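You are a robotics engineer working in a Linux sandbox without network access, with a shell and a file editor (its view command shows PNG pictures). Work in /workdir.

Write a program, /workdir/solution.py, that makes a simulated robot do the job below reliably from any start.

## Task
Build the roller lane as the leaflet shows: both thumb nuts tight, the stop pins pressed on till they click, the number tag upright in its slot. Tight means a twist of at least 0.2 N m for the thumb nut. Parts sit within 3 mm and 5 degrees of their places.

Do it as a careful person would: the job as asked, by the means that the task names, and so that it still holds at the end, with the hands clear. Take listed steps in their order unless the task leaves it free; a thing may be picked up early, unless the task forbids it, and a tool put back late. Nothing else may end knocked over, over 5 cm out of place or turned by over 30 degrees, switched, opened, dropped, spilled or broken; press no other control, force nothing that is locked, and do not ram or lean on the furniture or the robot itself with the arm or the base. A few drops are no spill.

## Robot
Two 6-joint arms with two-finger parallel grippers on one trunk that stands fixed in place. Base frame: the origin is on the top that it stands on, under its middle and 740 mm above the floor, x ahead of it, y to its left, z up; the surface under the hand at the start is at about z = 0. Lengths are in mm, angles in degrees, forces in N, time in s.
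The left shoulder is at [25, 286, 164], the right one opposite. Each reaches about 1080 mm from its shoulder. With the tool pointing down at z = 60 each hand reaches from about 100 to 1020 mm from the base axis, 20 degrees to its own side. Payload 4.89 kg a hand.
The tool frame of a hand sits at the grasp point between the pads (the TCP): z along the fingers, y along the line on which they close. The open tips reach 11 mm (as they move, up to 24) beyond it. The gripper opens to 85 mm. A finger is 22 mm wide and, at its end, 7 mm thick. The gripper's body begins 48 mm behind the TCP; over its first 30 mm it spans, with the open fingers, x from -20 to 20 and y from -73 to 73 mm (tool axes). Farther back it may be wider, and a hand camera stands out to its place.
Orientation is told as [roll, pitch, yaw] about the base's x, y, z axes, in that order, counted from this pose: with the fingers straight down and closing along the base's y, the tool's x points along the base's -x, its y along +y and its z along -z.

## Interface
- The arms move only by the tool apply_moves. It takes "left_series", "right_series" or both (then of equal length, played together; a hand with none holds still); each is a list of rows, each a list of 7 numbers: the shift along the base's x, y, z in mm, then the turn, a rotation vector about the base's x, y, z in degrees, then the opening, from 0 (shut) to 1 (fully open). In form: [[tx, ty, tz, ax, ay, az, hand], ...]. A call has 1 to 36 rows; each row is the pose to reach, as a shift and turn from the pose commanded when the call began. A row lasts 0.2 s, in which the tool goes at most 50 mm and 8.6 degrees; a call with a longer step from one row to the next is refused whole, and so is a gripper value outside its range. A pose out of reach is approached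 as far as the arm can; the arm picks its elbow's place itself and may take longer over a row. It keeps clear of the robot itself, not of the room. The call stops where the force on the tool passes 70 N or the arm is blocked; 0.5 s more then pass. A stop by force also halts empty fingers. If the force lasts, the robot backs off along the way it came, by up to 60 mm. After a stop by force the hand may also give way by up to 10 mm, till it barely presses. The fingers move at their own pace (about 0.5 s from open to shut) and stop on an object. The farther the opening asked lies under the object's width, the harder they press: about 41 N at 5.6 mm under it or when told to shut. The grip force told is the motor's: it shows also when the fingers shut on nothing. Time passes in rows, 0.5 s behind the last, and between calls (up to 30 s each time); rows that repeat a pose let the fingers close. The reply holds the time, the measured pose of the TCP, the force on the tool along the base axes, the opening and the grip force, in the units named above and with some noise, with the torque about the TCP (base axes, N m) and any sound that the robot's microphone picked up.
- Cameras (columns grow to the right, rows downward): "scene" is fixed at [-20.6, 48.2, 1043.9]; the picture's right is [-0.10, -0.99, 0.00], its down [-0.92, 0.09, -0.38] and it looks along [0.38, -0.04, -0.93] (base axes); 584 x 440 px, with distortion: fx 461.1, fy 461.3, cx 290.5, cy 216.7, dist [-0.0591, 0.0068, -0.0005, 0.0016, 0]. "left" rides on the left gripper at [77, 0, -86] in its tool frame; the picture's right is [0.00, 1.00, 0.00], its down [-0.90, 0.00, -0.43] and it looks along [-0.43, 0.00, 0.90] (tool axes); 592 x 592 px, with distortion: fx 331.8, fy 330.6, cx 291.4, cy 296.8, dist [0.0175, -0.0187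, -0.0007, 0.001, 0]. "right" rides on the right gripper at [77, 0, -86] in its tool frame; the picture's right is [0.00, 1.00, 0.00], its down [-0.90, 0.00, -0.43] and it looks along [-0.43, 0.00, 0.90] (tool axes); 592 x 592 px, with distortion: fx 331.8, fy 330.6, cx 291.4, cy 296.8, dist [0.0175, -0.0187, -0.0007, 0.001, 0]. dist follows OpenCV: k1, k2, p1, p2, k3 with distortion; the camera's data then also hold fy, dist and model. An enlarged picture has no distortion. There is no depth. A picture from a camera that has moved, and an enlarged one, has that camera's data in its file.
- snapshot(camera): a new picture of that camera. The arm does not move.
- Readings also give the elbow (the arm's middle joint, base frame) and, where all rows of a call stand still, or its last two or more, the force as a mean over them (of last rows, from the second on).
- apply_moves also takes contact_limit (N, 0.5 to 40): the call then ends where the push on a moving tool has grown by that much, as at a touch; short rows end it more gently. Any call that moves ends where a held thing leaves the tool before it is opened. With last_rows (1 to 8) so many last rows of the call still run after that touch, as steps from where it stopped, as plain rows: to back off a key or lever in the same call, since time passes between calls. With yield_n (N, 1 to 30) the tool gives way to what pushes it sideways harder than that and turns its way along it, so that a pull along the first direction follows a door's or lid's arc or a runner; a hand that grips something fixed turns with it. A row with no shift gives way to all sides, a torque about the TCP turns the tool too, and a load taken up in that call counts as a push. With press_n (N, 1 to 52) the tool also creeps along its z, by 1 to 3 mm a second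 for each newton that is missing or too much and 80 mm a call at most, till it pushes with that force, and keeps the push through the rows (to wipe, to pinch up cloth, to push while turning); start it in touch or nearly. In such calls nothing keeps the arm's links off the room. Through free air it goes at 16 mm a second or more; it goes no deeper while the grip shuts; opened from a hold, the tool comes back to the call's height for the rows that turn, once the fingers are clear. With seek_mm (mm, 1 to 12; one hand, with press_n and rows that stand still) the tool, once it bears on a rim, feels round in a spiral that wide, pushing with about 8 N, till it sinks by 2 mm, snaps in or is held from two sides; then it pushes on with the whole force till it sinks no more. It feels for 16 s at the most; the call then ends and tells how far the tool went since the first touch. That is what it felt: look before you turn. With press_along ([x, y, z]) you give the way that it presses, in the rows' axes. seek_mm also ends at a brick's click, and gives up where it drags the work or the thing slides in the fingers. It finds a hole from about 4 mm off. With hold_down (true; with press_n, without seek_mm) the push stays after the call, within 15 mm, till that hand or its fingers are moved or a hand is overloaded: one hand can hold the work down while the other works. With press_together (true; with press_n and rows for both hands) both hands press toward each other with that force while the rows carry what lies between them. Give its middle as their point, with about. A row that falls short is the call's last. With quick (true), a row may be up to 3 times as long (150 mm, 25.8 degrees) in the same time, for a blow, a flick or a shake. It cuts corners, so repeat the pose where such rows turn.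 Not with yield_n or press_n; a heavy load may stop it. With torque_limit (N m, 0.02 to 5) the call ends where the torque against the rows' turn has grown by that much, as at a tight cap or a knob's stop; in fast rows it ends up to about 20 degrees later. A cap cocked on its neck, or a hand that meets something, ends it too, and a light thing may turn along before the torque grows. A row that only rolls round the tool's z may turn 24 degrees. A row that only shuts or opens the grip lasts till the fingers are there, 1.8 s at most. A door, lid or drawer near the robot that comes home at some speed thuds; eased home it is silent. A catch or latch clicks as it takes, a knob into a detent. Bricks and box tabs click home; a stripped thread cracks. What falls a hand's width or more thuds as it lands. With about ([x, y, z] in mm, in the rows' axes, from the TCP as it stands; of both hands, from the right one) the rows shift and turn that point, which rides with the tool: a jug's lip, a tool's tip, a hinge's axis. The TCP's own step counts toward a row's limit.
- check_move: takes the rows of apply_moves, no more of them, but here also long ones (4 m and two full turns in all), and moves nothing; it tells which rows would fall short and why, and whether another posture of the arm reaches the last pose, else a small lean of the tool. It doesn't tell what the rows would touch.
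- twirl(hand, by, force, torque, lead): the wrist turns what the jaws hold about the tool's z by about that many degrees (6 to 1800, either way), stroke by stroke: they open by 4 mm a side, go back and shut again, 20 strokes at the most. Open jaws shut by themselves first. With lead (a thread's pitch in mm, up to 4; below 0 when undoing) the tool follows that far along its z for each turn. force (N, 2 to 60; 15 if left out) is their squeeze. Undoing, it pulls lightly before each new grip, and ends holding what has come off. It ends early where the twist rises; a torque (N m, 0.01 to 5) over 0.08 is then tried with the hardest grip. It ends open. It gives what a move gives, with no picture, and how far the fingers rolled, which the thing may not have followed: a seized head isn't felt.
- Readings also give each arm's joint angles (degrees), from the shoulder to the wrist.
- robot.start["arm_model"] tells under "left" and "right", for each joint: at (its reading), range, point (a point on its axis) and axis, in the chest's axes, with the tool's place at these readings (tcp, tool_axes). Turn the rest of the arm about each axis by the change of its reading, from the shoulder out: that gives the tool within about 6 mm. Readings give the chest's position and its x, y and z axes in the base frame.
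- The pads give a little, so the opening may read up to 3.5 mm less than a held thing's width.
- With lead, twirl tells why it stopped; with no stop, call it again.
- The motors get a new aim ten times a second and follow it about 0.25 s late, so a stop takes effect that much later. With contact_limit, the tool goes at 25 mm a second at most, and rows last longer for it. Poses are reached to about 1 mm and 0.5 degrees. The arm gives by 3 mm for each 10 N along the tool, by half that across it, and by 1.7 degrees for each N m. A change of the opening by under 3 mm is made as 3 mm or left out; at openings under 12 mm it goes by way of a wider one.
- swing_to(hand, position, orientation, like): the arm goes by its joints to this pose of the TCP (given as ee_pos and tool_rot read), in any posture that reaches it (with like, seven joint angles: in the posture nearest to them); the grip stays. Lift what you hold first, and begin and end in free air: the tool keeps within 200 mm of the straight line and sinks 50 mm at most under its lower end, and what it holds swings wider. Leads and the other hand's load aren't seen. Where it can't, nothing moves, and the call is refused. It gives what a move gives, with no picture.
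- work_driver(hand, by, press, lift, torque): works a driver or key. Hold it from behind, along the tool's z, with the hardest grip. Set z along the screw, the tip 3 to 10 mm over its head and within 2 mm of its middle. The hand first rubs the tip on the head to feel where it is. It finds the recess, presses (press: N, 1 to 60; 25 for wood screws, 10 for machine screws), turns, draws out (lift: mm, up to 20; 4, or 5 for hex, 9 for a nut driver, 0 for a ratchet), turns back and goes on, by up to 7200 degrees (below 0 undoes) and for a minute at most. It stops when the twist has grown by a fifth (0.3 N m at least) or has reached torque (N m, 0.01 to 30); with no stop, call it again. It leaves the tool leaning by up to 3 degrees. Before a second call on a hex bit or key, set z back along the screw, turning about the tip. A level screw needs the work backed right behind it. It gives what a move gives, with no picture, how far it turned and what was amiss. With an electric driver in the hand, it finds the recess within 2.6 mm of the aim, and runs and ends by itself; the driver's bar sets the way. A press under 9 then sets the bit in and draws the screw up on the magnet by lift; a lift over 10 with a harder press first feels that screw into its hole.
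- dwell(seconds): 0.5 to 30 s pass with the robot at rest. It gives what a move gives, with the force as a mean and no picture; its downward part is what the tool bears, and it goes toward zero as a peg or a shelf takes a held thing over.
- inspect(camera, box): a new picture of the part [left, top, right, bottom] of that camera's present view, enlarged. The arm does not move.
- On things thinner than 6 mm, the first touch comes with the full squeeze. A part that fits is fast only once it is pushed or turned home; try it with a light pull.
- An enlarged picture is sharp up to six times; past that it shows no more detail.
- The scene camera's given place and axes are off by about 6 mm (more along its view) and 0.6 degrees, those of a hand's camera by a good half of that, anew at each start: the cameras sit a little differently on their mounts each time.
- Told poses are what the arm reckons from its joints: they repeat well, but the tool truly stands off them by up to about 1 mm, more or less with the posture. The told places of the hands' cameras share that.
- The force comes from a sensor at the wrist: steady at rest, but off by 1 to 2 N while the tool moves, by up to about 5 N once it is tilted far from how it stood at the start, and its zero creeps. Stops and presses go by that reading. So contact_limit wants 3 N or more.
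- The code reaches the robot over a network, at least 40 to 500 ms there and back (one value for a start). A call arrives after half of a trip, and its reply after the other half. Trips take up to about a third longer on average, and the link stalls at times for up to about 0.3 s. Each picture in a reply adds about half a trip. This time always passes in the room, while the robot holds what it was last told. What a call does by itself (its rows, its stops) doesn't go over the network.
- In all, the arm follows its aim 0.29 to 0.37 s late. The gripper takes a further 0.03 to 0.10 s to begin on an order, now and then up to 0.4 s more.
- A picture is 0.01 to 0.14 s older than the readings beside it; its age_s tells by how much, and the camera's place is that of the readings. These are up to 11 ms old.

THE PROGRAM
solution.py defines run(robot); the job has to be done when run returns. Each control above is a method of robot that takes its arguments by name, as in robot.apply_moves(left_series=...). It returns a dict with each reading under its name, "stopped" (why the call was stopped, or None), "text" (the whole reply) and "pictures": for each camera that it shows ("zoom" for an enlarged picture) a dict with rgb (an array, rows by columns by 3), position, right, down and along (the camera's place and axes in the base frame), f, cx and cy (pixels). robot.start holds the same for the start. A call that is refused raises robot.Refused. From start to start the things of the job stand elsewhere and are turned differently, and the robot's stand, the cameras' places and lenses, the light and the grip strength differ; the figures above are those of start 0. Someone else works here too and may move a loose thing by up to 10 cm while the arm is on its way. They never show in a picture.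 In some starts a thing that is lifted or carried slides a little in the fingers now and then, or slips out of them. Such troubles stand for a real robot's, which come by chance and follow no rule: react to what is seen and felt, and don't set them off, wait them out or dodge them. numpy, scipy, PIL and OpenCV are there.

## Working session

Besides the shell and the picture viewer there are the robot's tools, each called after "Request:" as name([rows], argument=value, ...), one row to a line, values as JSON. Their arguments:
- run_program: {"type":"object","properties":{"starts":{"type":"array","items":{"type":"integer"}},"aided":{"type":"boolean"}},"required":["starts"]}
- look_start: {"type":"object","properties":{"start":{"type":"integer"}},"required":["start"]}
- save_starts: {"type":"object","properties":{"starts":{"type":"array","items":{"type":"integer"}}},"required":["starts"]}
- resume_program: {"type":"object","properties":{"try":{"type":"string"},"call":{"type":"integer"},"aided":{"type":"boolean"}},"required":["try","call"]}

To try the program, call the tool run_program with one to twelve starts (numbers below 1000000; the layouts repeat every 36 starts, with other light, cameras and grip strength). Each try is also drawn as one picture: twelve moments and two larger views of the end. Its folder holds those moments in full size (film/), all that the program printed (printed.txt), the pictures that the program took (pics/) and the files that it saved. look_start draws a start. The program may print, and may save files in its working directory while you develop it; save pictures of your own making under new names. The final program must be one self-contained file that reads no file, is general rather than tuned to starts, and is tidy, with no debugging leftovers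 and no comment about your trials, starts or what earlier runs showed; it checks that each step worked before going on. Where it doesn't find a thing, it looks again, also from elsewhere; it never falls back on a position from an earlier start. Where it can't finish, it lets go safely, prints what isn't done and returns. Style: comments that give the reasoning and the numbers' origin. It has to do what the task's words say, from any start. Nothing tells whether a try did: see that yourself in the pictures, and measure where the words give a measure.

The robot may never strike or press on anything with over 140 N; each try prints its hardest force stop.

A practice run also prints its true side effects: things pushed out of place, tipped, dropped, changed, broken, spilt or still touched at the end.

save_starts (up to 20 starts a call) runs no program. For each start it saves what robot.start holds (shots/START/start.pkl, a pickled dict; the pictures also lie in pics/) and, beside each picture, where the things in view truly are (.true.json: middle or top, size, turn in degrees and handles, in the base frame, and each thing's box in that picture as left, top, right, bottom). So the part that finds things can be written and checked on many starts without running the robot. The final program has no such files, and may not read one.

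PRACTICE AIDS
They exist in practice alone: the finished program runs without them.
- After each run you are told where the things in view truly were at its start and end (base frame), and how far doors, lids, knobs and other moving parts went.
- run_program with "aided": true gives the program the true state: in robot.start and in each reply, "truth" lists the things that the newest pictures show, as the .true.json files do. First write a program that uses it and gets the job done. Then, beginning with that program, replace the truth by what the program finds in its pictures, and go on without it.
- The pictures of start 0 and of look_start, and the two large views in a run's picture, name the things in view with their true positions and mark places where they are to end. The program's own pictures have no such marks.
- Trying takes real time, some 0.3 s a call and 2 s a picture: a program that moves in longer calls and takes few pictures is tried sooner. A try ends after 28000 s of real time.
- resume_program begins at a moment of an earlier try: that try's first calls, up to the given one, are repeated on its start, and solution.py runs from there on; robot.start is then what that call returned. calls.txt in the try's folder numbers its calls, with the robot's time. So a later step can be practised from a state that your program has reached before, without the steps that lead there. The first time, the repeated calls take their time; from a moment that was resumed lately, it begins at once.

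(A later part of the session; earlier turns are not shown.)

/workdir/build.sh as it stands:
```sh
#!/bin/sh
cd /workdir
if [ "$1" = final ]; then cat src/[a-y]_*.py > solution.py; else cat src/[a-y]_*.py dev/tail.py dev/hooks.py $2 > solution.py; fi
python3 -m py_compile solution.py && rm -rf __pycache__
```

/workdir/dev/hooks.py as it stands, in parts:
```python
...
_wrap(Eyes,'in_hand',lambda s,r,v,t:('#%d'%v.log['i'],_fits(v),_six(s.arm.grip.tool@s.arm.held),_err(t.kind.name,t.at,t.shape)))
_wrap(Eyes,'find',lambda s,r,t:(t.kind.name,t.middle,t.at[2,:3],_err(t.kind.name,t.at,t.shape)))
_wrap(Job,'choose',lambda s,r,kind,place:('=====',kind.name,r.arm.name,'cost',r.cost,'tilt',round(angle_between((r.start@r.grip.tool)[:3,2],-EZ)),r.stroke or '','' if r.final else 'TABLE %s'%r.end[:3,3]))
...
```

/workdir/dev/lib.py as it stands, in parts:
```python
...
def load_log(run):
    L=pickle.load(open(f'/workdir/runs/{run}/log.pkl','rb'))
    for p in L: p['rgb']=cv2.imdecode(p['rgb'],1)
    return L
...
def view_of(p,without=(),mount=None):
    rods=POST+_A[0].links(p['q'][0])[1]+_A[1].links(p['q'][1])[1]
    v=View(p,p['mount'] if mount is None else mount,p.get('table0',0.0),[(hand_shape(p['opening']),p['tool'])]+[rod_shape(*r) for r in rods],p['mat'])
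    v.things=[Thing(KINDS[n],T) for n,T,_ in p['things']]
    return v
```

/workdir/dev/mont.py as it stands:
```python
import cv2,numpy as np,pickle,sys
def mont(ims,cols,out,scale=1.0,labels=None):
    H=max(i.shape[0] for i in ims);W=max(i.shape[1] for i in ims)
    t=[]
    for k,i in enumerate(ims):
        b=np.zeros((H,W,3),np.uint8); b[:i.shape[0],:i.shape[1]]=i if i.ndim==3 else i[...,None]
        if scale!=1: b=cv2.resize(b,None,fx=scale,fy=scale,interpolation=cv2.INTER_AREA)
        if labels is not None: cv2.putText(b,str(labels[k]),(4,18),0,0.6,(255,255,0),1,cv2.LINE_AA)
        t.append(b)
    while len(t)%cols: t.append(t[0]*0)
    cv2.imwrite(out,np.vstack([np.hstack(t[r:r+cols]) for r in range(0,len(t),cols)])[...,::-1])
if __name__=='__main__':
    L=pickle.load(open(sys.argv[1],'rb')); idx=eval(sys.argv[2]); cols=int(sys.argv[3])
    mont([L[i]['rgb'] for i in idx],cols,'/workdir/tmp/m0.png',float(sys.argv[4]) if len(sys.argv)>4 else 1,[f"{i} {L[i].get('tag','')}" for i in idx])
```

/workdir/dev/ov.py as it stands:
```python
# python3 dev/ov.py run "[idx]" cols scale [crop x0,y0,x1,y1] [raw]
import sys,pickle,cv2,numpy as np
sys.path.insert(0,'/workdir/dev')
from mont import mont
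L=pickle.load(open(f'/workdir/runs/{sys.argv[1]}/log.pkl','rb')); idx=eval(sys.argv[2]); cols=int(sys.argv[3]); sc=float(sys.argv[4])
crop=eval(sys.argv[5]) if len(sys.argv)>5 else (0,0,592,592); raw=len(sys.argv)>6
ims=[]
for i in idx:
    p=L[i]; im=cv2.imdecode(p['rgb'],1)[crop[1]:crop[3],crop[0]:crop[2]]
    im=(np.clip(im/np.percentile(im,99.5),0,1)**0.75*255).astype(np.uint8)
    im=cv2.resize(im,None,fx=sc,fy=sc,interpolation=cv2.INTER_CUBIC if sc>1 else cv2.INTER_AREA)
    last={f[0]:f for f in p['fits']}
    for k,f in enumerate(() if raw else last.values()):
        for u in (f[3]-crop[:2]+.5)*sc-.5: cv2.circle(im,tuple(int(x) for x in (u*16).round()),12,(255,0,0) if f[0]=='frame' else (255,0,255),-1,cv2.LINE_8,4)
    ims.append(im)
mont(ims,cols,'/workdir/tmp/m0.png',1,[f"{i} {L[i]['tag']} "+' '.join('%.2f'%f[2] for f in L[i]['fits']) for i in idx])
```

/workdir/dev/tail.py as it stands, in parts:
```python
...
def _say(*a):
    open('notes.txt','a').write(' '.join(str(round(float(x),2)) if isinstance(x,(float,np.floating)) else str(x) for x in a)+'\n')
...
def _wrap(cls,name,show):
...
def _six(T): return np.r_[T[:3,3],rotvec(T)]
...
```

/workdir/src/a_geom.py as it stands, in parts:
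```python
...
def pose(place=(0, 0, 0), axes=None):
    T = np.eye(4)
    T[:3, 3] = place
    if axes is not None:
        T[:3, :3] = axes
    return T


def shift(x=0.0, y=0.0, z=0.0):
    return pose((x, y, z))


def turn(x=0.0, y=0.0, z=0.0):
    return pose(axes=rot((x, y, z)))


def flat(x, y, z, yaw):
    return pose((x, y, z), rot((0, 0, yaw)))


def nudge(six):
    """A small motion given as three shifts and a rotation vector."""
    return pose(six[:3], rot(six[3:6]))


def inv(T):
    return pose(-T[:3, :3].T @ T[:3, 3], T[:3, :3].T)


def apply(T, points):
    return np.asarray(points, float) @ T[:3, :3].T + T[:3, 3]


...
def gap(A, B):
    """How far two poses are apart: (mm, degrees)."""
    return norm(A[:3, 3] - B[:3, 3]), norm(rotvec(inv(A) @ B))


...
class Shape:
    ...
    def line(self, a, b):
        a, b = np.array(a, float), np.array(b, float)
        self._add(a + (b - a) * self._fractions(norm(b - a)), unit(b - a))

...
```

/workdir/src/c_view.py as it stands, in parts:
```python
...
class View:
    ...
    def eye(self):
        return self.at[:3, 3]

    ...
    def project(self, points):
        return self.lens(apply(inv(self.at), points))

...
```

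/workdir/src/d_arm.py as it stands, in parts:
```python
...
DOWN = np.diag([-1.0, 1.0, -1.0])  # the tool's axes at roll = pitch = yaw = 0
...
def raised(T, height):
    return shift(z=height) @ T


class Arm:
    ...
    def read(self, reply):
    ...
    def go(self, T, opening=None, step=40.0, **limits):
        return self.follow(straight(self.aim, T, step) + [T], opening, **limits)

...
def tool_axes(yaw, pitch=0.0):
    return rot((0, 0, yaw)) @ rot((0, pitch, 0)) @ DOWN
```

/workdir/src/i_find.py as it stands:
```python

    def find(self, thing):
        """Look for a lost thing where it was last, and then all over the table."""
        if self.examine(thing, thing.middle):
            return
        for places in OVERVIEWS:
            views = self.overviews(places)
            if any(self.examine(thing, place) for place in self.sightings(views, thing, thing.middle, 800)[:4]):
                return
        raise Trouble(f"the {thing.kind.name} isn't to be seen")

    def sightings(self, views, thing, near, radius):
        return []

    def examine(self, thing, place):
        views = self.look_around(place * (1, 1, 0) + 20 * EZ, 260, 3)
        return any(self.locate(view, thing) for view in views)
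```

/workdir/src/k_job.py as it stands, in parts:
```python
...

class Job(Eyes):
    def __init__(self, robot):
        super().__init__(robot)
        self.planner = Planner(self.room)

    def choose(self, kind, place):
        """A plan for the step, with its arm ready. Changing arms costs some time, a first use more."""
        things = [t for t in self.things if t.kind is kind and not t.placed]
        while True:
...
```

```bash
cd /workdir && grep -v "locate #\|locate_frame\|insert" runs/021_start1/notes.txt | sed 's/  */ /g' | cut -c1-170 | sed -n '1,16p;50,200p'
```

```text
 [19 36s] survey [-165, -165] 735.0 cpu 12
 [31 71s] calibrate right [-2.5 -0.6 -1.24 -0.07 -0.11 -0.02] -0.88 err [-0.3 0.8 0. ] [0.89, 0.8, 0.81, 0.81, 0.83]
 [31 71s] choose ===== tag reader right cost 0.6 tilt 0 
 [40 91s] lower proud -0.27 off [0.27 0.53] deg 0.19 
 [43 95s] pick opening 33.9 grip 25.5
 [46 101s] in_hand #13 [0.9, 0.9, 0.9] [-0.54 -0.42 0.23 0.39 -0.1 -0.15] err [0.6 0.2 0. ]
 [52 109s] lower proud 0.56 off [-0.2 0.53] deg 0.27 touch 
 [56 114s] put #14 [(0.87, array([-0.5, -0.5, 0.3, 0.2])), (0.87, array([-0.6, -0.5, 0.3, 0.2]))] err [ 1.1 0.5 -0.8]
 [56 114s] choose ===== brake roller right cost 2.32 tilt 10 
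 [64 127s] lower proud 0.04 off [ 0. -0.19] deg 0.07 
 [67 131s] pick opening 21.4 grip 25.6
 [69 134s] in_hand #16 [0.78, 0.78, 0.78] [-0.79 -0.24 -0.08 0.07 0. -0.07] err [-1. 1. -0.3]
 [75 144s] lower proud -0.74 off [0.39 0.09] deg 0.21 touch 
 [79 148s] put #17 [(0.76, array([-0.1, 0.4, 0.2, 0.1])), (0.76, array([-0.1, 0.4, 0.2, 0.1]))] err [-0.9 0.4 0.2]
 [79 148s] choose ===== lane roller right cost 1.97 tilt 0 
 [87 162s] lower proud 0.45 off [0.28 0.13] deg 0.18 
 [217 353s] put #35 [(0.89, array([-0. , -0.3, -0. , -0. ])), (0.89, array([-0. , -0.3, -0. , -0. ]))] err [-0. 0.9 -0.1]
 [217 353s] choose ===== guide rail right cost 4.86 tilt 0 
 [225 365s] lower proud 0.28 off [-0.01 0.29] deg 0.42 
 [228 369s] pick opening 14.0 grip 26.1
 [230 371s] in_hand #37 [0.95, 0.95, 0.95] [-0.28 0. -0.36 0.21 0.4 -0.02] err [-0.1 1.5 -0.5]
 [236 381s] lower proud -0.07 off [-0.11 0.42] deg 0.23 touch 
 [240 385s] put #38 [(0.91, array([ 0. , -0.4, 0.2, -0. ])), (0.87, array([ 0. , -0.1, 0. , -0. ]))] err [ 0.2 1.4 -0.2]
 [240 385s] choose ===== thumb nut right cost 0.18 tilt 0 135.0 
 [248 398s] lower proud -0.06 off [-0.12 -0.18] deg 0.44 
 [251 402s] pick opening 25.4 grip 25.8
 [253 405s] in_hand #40 [0.72, 0.77, 0.72] [ 0.15 0.23 0.29 0.13 0.3 -0.3 ] err [-0. 1.3 -0.8]
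 [259 413s] lower proud 5.38 off [-0.05 0.23] deg 0.35 touch 
 STOP call 290 stopped in row 19 (right hand): the torque grew by the amount asked; the commanded pose is [248.1, -50.7, 81.3]
 [303 596s] screw_on 0.32 6.0
 [307 600s] put #41 [(0.54, array([-0.1, -0.2, 0.2, 0. ])), (0.54, array([-0.1, -0.2, 0.2, -0. ]))] err [-0. 0.5 -0. ]
 [307 600s] choose ===== thumb nut right cost 0.21 tilt 0 135.0 
 [315 612s] lower proud -0.51 off [-0.56 0. ] deg 0.3 
 [318 616s] pick opening 26.5 grip 25.8
 [320 619s] in_hand #43 [0.66, 0.67, 0.67] [ 0.33 0.69 0.59 0.1 -0.3 -0.2 ] err [ 0.4 1.2 -0.2]
 [326 627s] lower proud 4.68 off [-0.13 0.03] deg 0.34 touch 
 STOP call 359 stopped in row 10 (right hand): the torque grew by the amount asked; the commanded pose is [375.5, -48.8, 80.3]
 [381 826s] screw_on 0.26 6.18
 [385 830s] put #44 [(0.65, array([ 0. , -0.4, 0.3, -0. ])), (0.65, array([ 0. , -0.4, 0.3, -0. ]))] err [-0.4 0.8 -0. ]
 [385 830s] choose ===== stop bar right cost 2.68 tilt 0 
 [393 842s] lower proud 0.24 off [0.46 0.2 ] deg 0.26 
 [396 846s] pick opening 21.8 grip 25.6
 [398 848s] in_hand #46 [0.92, 0.92, 0.93] [-0.55 -0.02 -0.49 0. 0.2 -0.12] err [0.1 0.3 0.1]
 [404 860s] lower proud 0.12 off [0.11 0.38] deg 0.3 touch 
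 [408 864s] put #47 [(0.95, array([-0.5, -0.1, -0.1, -0.2])), (0.95, array([-0.5, -0.1, -0.1, -0.2]))] err [ 0.7 0. -0.2]
 [408 864s] choose ===== stop pin right cost 0.07 tilt 0 
 [416 878s] lower proud 0.07 off [ 0.05 -0.52] deg 0.3 
 [419 882s] pick opening 16.0 grip 25.7
 [421 884s] in_hand #49 [0.64, 0.62, 0.64] [-0.71 0.9 -0.25 -0.03 0.3 0. ] err [ 0.4 1.6 -0.4]
 [427 893s] lower proud 1.59 off [0.21 0.2 ] deg 0.31 touch 
 HEARD call 428 snap
 [428 897s] press_on True snap [-3.8 -4.4 29.9]
 [432 901s] put #50 [(0.83, array([ 0. , 0.3, 0. , -0. ])), (0.83, array([ 0. , 0.3, 0. , -0. ]))] err [ 0.1 1.3 -0.1]
 [432 901s] choose ===== stop pin right cost 1.56 tilt 10 
 [440 914s] lower proud 0.67 off [-0.29 0.14] deg 0.32 
 [443 918s] pick opening 15.6 grip 25.9
 [445 922s] in_hand #52 [0.73, 0.72, 0.72] [-0.58 0.1 -0.7 0.03 -0.01 -0.3 ] err [ 0.9 0.8 -0.2]
 [451 931s] lower proud 1.49 off [ 0.31 -0.07] deg 0.24 touch 
 HEARD call 452 snap
 [452 935s] press_on True snap [-1.6 -5.8 28. ]
 [456 940s] put #53 [(0.77, array([ 0.1, 0.5, 0.2, -0. ])), (0.77, array([ 0.1, 0.5, 0.1, -0. ]))] err [ 0.5 0.2 -0.1]
 [456 940s] choose ===== number tag right cost 0.33 tilt 0 
 [465 957s] lower proud 0.25 off [-0.11 0.88] deg 0.53 
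 [468 961s] pick opening 3.9 grip 22.1
 [471 967s] in_hand #55 [0.77, 0.55, 0.56] [-0.82 -1.38 -0.26 -0.44 -0.1 0.19] err [ 0.1 0.7 -0.1]
 [477 975s] lower proud 12.53 off [0.27 0.55] deg 0.58 touch 
 [480 978s] in_hand #56 [0.82, 0.84, 0.82] [-1.01 -1.25 -0.29 -0.41 -0.09 0.63] err [ 0.5 1. -0.1]
 [486 986s] lower proud 14.53 off [0.96 0.29] deg 0.45 touch 
 [489 989s] in_hand #57 [0.94, 0.91, 0.94] [-0.72 -1.25 -0.31 -0.37 -0.09 0.87] err [0. 0.6 0. ]
 [495 997s] lower proud 14.36 off [0.13 0.34] deg 0.18 touch 
 [498 1000s] in_hand #58 [0.9, 0.9, 0.9] [-0.79 -1.53 -0.33 -0.35 -0.08 0.96] err [0.2 1.4 0.4]
 [504 1008s] lower proud 14.36 off [-0.02 -0. ] deg 0.14 touch 
 [505 1010s] put TROUBLE it stops 14 mm above its place
 [508 1014s] in_hand #59 [0.92, 0.93, 0.93] [-0.99 -0.96 -0.33 -0.31 -0.07 0.97] err [0.2 0.8 0.4]
 [514 1024s] lower proud 0.38 off [-0.03 1.28] deg 0.5 touch 
 [517 1028s] set_down [400. 240. -0.3]
 [517 1028s] choose ===== number tag right cost 0.38 tilt 0 
 [526 1041s] lower proud -0.28 off [-0.17 0.39] deg 0.17 
 [529 1045s] pick opening 3.9 grip 22.7
 [532 1051s] in_hand #61 [0.74, 0.77, 0.78] [ 0.33 0.21 0.17 0.11 -0.07 -0.07] err [-0.7 0.8 0.3]
 [538 1060s] lower proud 0.18 off [0.32 0.32] deg 0.36 touch 
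 [542 1065s] put #62 [(0.76, array([ 0.2, -0.5, -0. , 0.3])), (0.76, array([ 0.2, -0.5, -0. , 0.3]))] err [-0.4 0.8 -0.2]
cpu 38.46
```

```bash
cd /workdir && grep "locate_frame" runs/021_start1/notes.txt | tail -7; python3 dev/ov.py 021_start1 "[55,57,61,62]" 4 3 "(230,230,360,480)"
```

```text
  [456 940s] locate_frame [0.85, 0.85] [311.03 -49.09  -0.11] -89.43
  [471 967s] locate_frame [0.71, 0.71] [311.44 -48.95  -0.39] -89.25
  [480 978s] locate_frame [0.68, 0.68] [311.52 -48.79  -0.5 ] -89.29
  [489 989s] locate_frame [0.63, 0.63] [311.3  -49.05  -0.35] -89.3
  [498 1000s] locate_frame [0.68, 0.68] [311.76 -49.    -0.48] -89.15
  [532 1051s] locate_frame [0.59, 0.69] [309.98 -49.23  -0.3 ] -89.25
  [542 1065s] locate_frame [0.71, 0.71] [310.13 -49.21  -0.24] -89.24
```

View /workdir/tmp/m0.png

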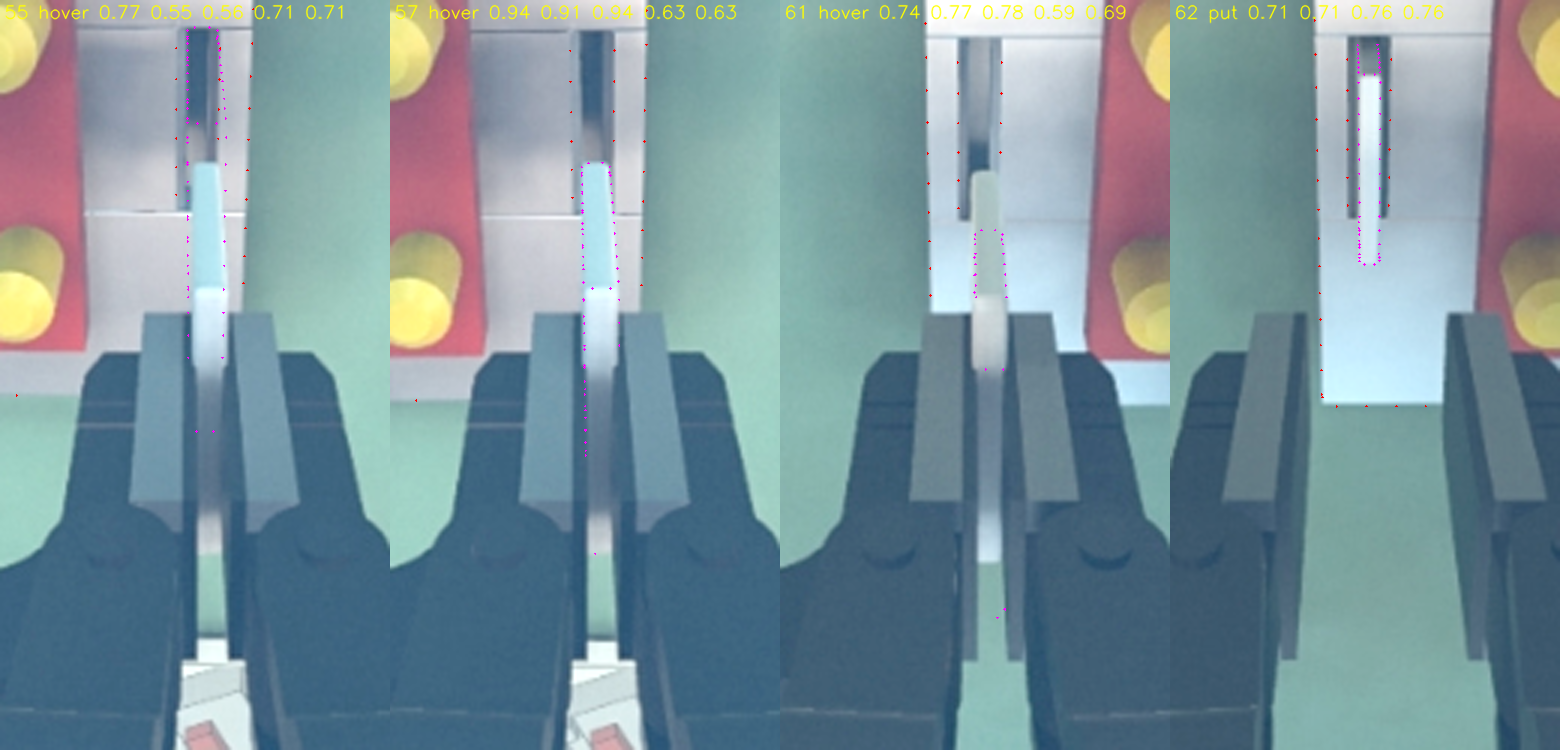

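```bash
cd /workdir && cat > dev/t15.py <<'EOF'
exec(open('/workdir/dev/lib.py').read())
L=load_log('021_start1'); ims=[]
for i in (55,58,61,62,50,53,47):
    p=L[i]; v=view_of(p); F=[f for f in p['fits'] if f[0]=='frame']; T=max(F,key=lambda f:f[2])[1]
    xs=np.arange(-210,-170,.1); ys=np.arange(-30,30,.1)
    P=np.stack(np.meshgrid(xs,ys,[30.],indexing='xy'),-1)[:,:,0]
    uv=v.project(apply(T,P)).astype(np.float32); im=cv2.remap(v.rgb,uv,None,cv2.INTER_CUBIC)
    im=(np.clip(im/np.percentile(im,99.5),0,1)*255).astype(np.uint8)
    for y in (-21,-20,20,21): cv2.line(im,(0,int((y+30)*10)),(40,int((y+30)*10)),(255,0,0),1)
    for x in (-198.5,-196,-192,-189.5): cv2.line(im,(int((x+210)*10),0),(int((x+210)*10),40),(255,0,0),1)
    print(i,apply(inv(T),v.eye)); ims.append(im)
mont(ims[:4],4,'/workdir/tmp/m0.png',1)
EOF
python3 dev/t15.py
```

```text
Traceback (most recent call last):
  File "/workdir/dev/t15.py", line 1, in <module>
    exec(open('/workdir/dev/lib.py').read())
    ~~~~^^^^^^^^^^^^^^^^^^^^^^^^^^^^^^^^^^^^
  File "<string>", line 2, in <module>
  File "/workdir/src/i_find.py", line 2
    def find(self, thing):
IndentationError: unexpected indent
```

View /workdir/tmp/m0.png

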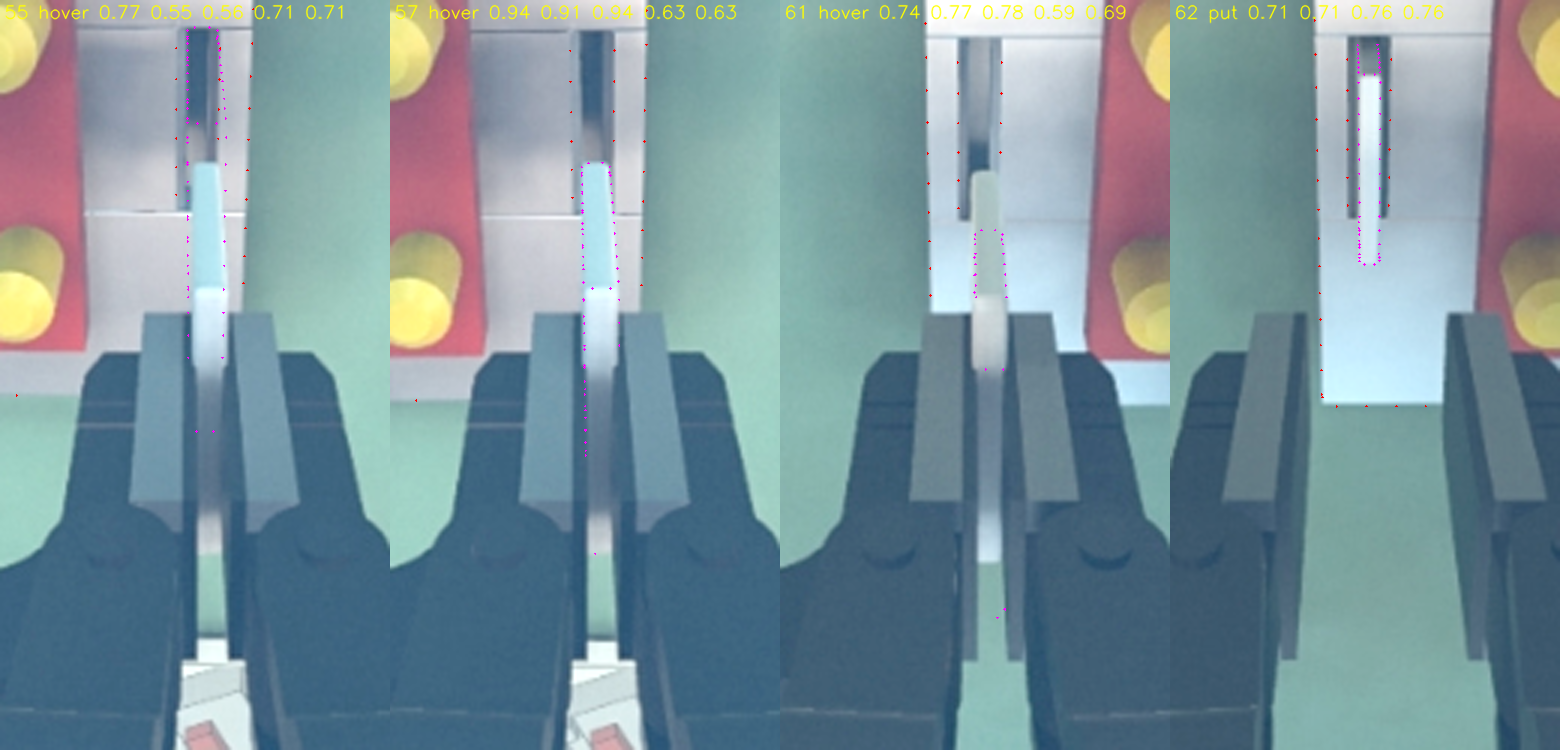

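```bash
cd /workdir && python3 - <<'EOF'
p='src/i_find.py'; s=open(p).read(); open(p,'w').write('\n\nclass Finder(Eyes):'+s)
p='src/k_job.py'; s=open(p).read(); open(p,'w').write(s.replace('class Job(Eyes)','class Job(Finder)'))
p='dev/hooks.py'; s=open(p).read(); open(p,'w').write(s.replace("_wrap(Eyes,'find'","_wrap(Finder,'find'"))
EOF
python3 dev/t15.py
```

```text
55 [-191.46  -77.17  227.02]
58 [-192.48  -78.08  226.61]
61 [-196.53   79.23  226.24]
62 [-197.82   77.82  227.27]
50 [-88.34 -62.96 195.14]
53 [-129.31  -65.72  180.93]
47 [-156.91  -78.12  208.28]
```

View /workdir/tmp/m0.png

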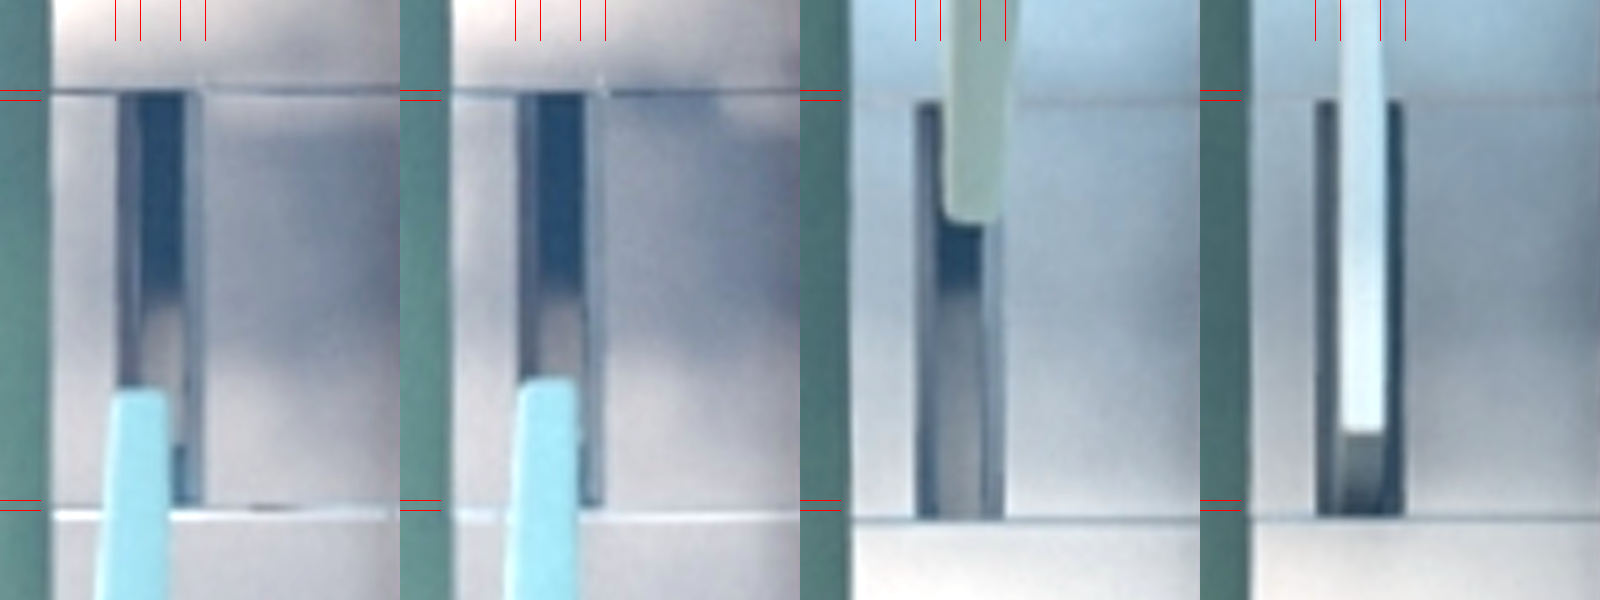

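```bash
cd /workdir && cat > dev/e9.py <<'EOF'
def run(robot):
    arm=Arm(robot,'right'); rg=np.random.default_rng(1); out=[]
    arm.go(flat(400,-250,330,0)@pose(axes=DOWN),opening=20)
    for trial in range(6):
        T=pose((rg.uniform(250,450),rg.uniform(-300,-100),220),tool_axes(rg.uniform(-90,90)))
        side=rg.normal(0,20,3)*(1,1,0)
        for mode in 'ABCD':
            arm.go(shift(*side)@raised(T,70)@turn(z=5)); arm.go(raised(T,60))
            E=[]
            def e(G): E.append(np.r_[(arm.at-G)[:3,3],gap(arm.at,G)[1]])
            if mode=='A':
                for h in (30,27,24,21,18): arm.go(raised(T,h)); e(raised(T,h))
            else:
                lag=np.eye(4)
                for h in {'B':(25,22,20,18),'C':(34,26,18),'D':(30,27,24,21,18)}[mode]:
                    G=raised(T,h); arm.go(G@lag,step=40 if lag[0,3]==0 or mode=='B' else 2); e(G)
                    new=inv(arm.at)@arm.aim
                    lag=new if mode!='D' or lag[0,3]==0 else nudge((_six(lag)+_six(new))/2)
            for h in (14,0):
                arm.go(raised(arm.aim,-4 if h else -14),step=2,contact_limit=5); e(raised(T,h))
            out.append((mode,np.array(E)))
            _say(trial,mode,' | '.join('%5.2f %5.2f'%tuple(x[:2]) for x in E),' z %.2f deg %.2f'%tuple(E[-1][2:]))
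    for m in 'ABCD': print(m,np.sqrt(np.mean([E[-2:]**2 for k,E in out if k==m],0)))
EOF
./build.sh x dev/e9.py
```

```text
(no output)
```

Request:
run_program(starts=[1], aided=true)

```text
start 1: the program ran to its end; ended at 293 s after 199 calls; force stops 0; side effects: none; picture: runs/022_start1/film.png
truly, at the start (base frame, mm): lane frame middle [312.0, -22.0, 33.0], turned -89.0 degrees; tag reader middle [412.0, 379.0, 8.0], turned -135.0 degrees; lane roller middle [307.0, -248.0, 24.0], turned -96.0 degrees; brake roller middle [288.0, -415.0, 24.0], turned -96.0 degrees; lane roller middle [302.0, -289.0, 24.0], turned -96.0 degrees; lane roller middle [298.0, -331.0, 24.0], turned -96.0 degrees; lane roller middle [293.0, -373.0, 24.0], turned -96.0 degrees; lane roller middle [284.0, -456.0, 24.0], turned -96.0 degrees; guide rail middle [409.0, 41.0, 7.0], turned -89.0 degrees; guide rail middle [442.0, 19.0, 7.0], turned -91.0 degrees; stop bar middle [412.0, 208.0, 6.0], turned -92.0 degrees; number tag middle [294.0, 290.0, 24.0], turned -35.0 degrees; thumb nut middle [138.0, -26.0, 9.0], turned -138.0 degrees; stop pin middle [118.0, 100.0, 11.0], turned -176.0 degrees; thumb nut middle [475.0, 265.0, 9.0], turned -153.0 degrees; leaflet middle [586.0, 17.0, 133.0], turned -91.0 degrees
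truly, at the end (base frame, mm): lane frame middle [312.0, -22.0, 33.0], turned -89.0 degrees; tag reader middle [412.0, 379.0, 8.0], turned -135.0 degrees; lane roller middle [307.0, -248.0, 24.0], turned -96.0 degrees; brake roller middle [288.0, -415.0, 24.0], turned -96.0 degrees; lane roller middle [302.0, -289.0, 24.0], turned -96.0 degrees; lane roller middle [298.0, -331.0, 24.0], turned -96.0 degrees; lane roller middle [293.0, -373.0, 24.0], turned -96.0 degrees; lane roller middle [284.0, -456.0, 24.0], turned -96.0 degrees; guide rail middle [409.0, 41.0, 7.0], turned -89.0 degrees; guide rail middle [442.0, 19.0, 7.0], turned -91.0 degrees; stop bar middle [412.0, 208.0, 6.0], turned -92.0 degrees; number tag middle [294.0, 290.0, 24.0], turned -35.0 degrees; thumb nut middle [138.0, -26.0, 9.0], turned -138.0 degrees; stop pin middle [118.0, 100.0, 11.0], turned -176.0 degrees; thumb nut middle [475.0, 265.0, 9.0], turned -153.0 degrees; stop pin middle [218.0, 412.0, 11.0], turned -50.0 degrees
A [[0.32 0.23 0.19 0.19]
 [0.29 0.23 0.24 0.19]]
B [[0.49 0.18 0.29 0.37]
 [0.27 0.28 0.19 0.38]]
C [[0.18 0.33 0.37 0.27]
 [0.28 0.36 0.48 0.27]]
D [[0.54 0.44 0.23 0.25]
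 [0.17 0.34 0.19 0.25]]
```

```bash
cd /workdir && head -16 runs/022_start1/notes.txt
```

```text
0 A -0.26  0.11 | -0.26  0.01 | -0.26  0.11 | -0.16  0.21 | -0.26  0.41 | -0.26  0.31 | -0.16  0.41  z 0.20 deg 0.21
0 B -0.56 -0.39 |  0.14  0.11 |  0.34  0.11 |  0.14  0.41 |  0.34  0.21 |  0.04  0.31  z 0.30 deg 0.42
0 C  0.24  0.11 | -0.56 -0.39 |  0.14  0.11 |  0.24  0.41 |  0.34  0.21  z -0.30 deg 0.05
0 D  0.54 -0.09 | -0.86  0.11 |  0.64 -0.19 | -0.56  0.21 | -0.36  0.31 | -0.46  0.41 | -0.16  0.31  z 0.10 deg 0.15
1 A  0.16 -0.04 |  0.16  0.06 | -0.04 -0.04 |  0.16  0.06 |  0.16  0.06 |  0.06  0.16 |  0.36  0.16  z 0.20 deg 0.16
1 B -0.04  0.06 |  0.26  0.26 | -0.54 -0.24 |  0.36 -0.14 |  0.46  0.06 |  0.46 -0.04  z 0.30 deg 0.10
1 C  0.76 -0.54 | -0.84 -0.04 | -0.24  0.36 |  0.06  0.46 | -0.34  0.46  z -0.70 deg 0.42
1 D  0.16 -0.04 | -0.14 -0.24 |  0.06 -0.04 | -0.14  0.26 |  0.06  0.06 |  0.16 -0.04 |  0.26 -0.04  z -0.30 deg 0.32
2 A  0.35 -0.19 |  0.35 -0.19 |  0.25 -0.09 |  0.25 -0.09 |  0.25 -0.09 |  0.25 -0.29 |  0.25 -0.09  z -0.10 deg 0.23
2 B -0.35 -0.69 | -0.05  0.61 |  0.75 -0.49 | -0.85 -0.09 | -0.75 -0.09 | -0.25  0.41  z -0.10 deg 0.44
2 C -0.15 -0.89 |  0.15  0.51 | -0.45  0.01 | -0.35  0.21 | -0.45  0.31  z 0.20 deg 0.08
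2 D -0.55 -0.39 |  0.25 -0.19 |  0.15 -0.39 | -0.25  0.71 |  0.25  0.01 |  0.15  0.01 |  0.05  0.01  z 0.20 deg 0.34
3 A -0.49 -0.16 | -0.39  0.04 | -0.59 -0.16 | -0.49 -0.16 | -0.49  0.04 | -0.39 -0.26 | -0.39 -0.16  z -0.10 deg 0.15
3 B -0.59 -0.56 |  0.21  0.14 |  0.01  0.04 |  0.21  0.04 |  0.21  0.14 |  0.01 -0.16  z -0.10 deg 0.49
3 C -0.39  0.24 |  0.11 -0.46 | -0.19 -0.26 | -0.09 -0.26 | -0.09 -0.56  z -0.30 deg 0.48
3 D -0.39 -0.16 | -0.09 -0.26 |  0.01 -0.36 |  0.01 -0.26 |  0.61  0.54 |  0.71  0.34 |  0.01  0.14  z 0.20 deg 0.21
```

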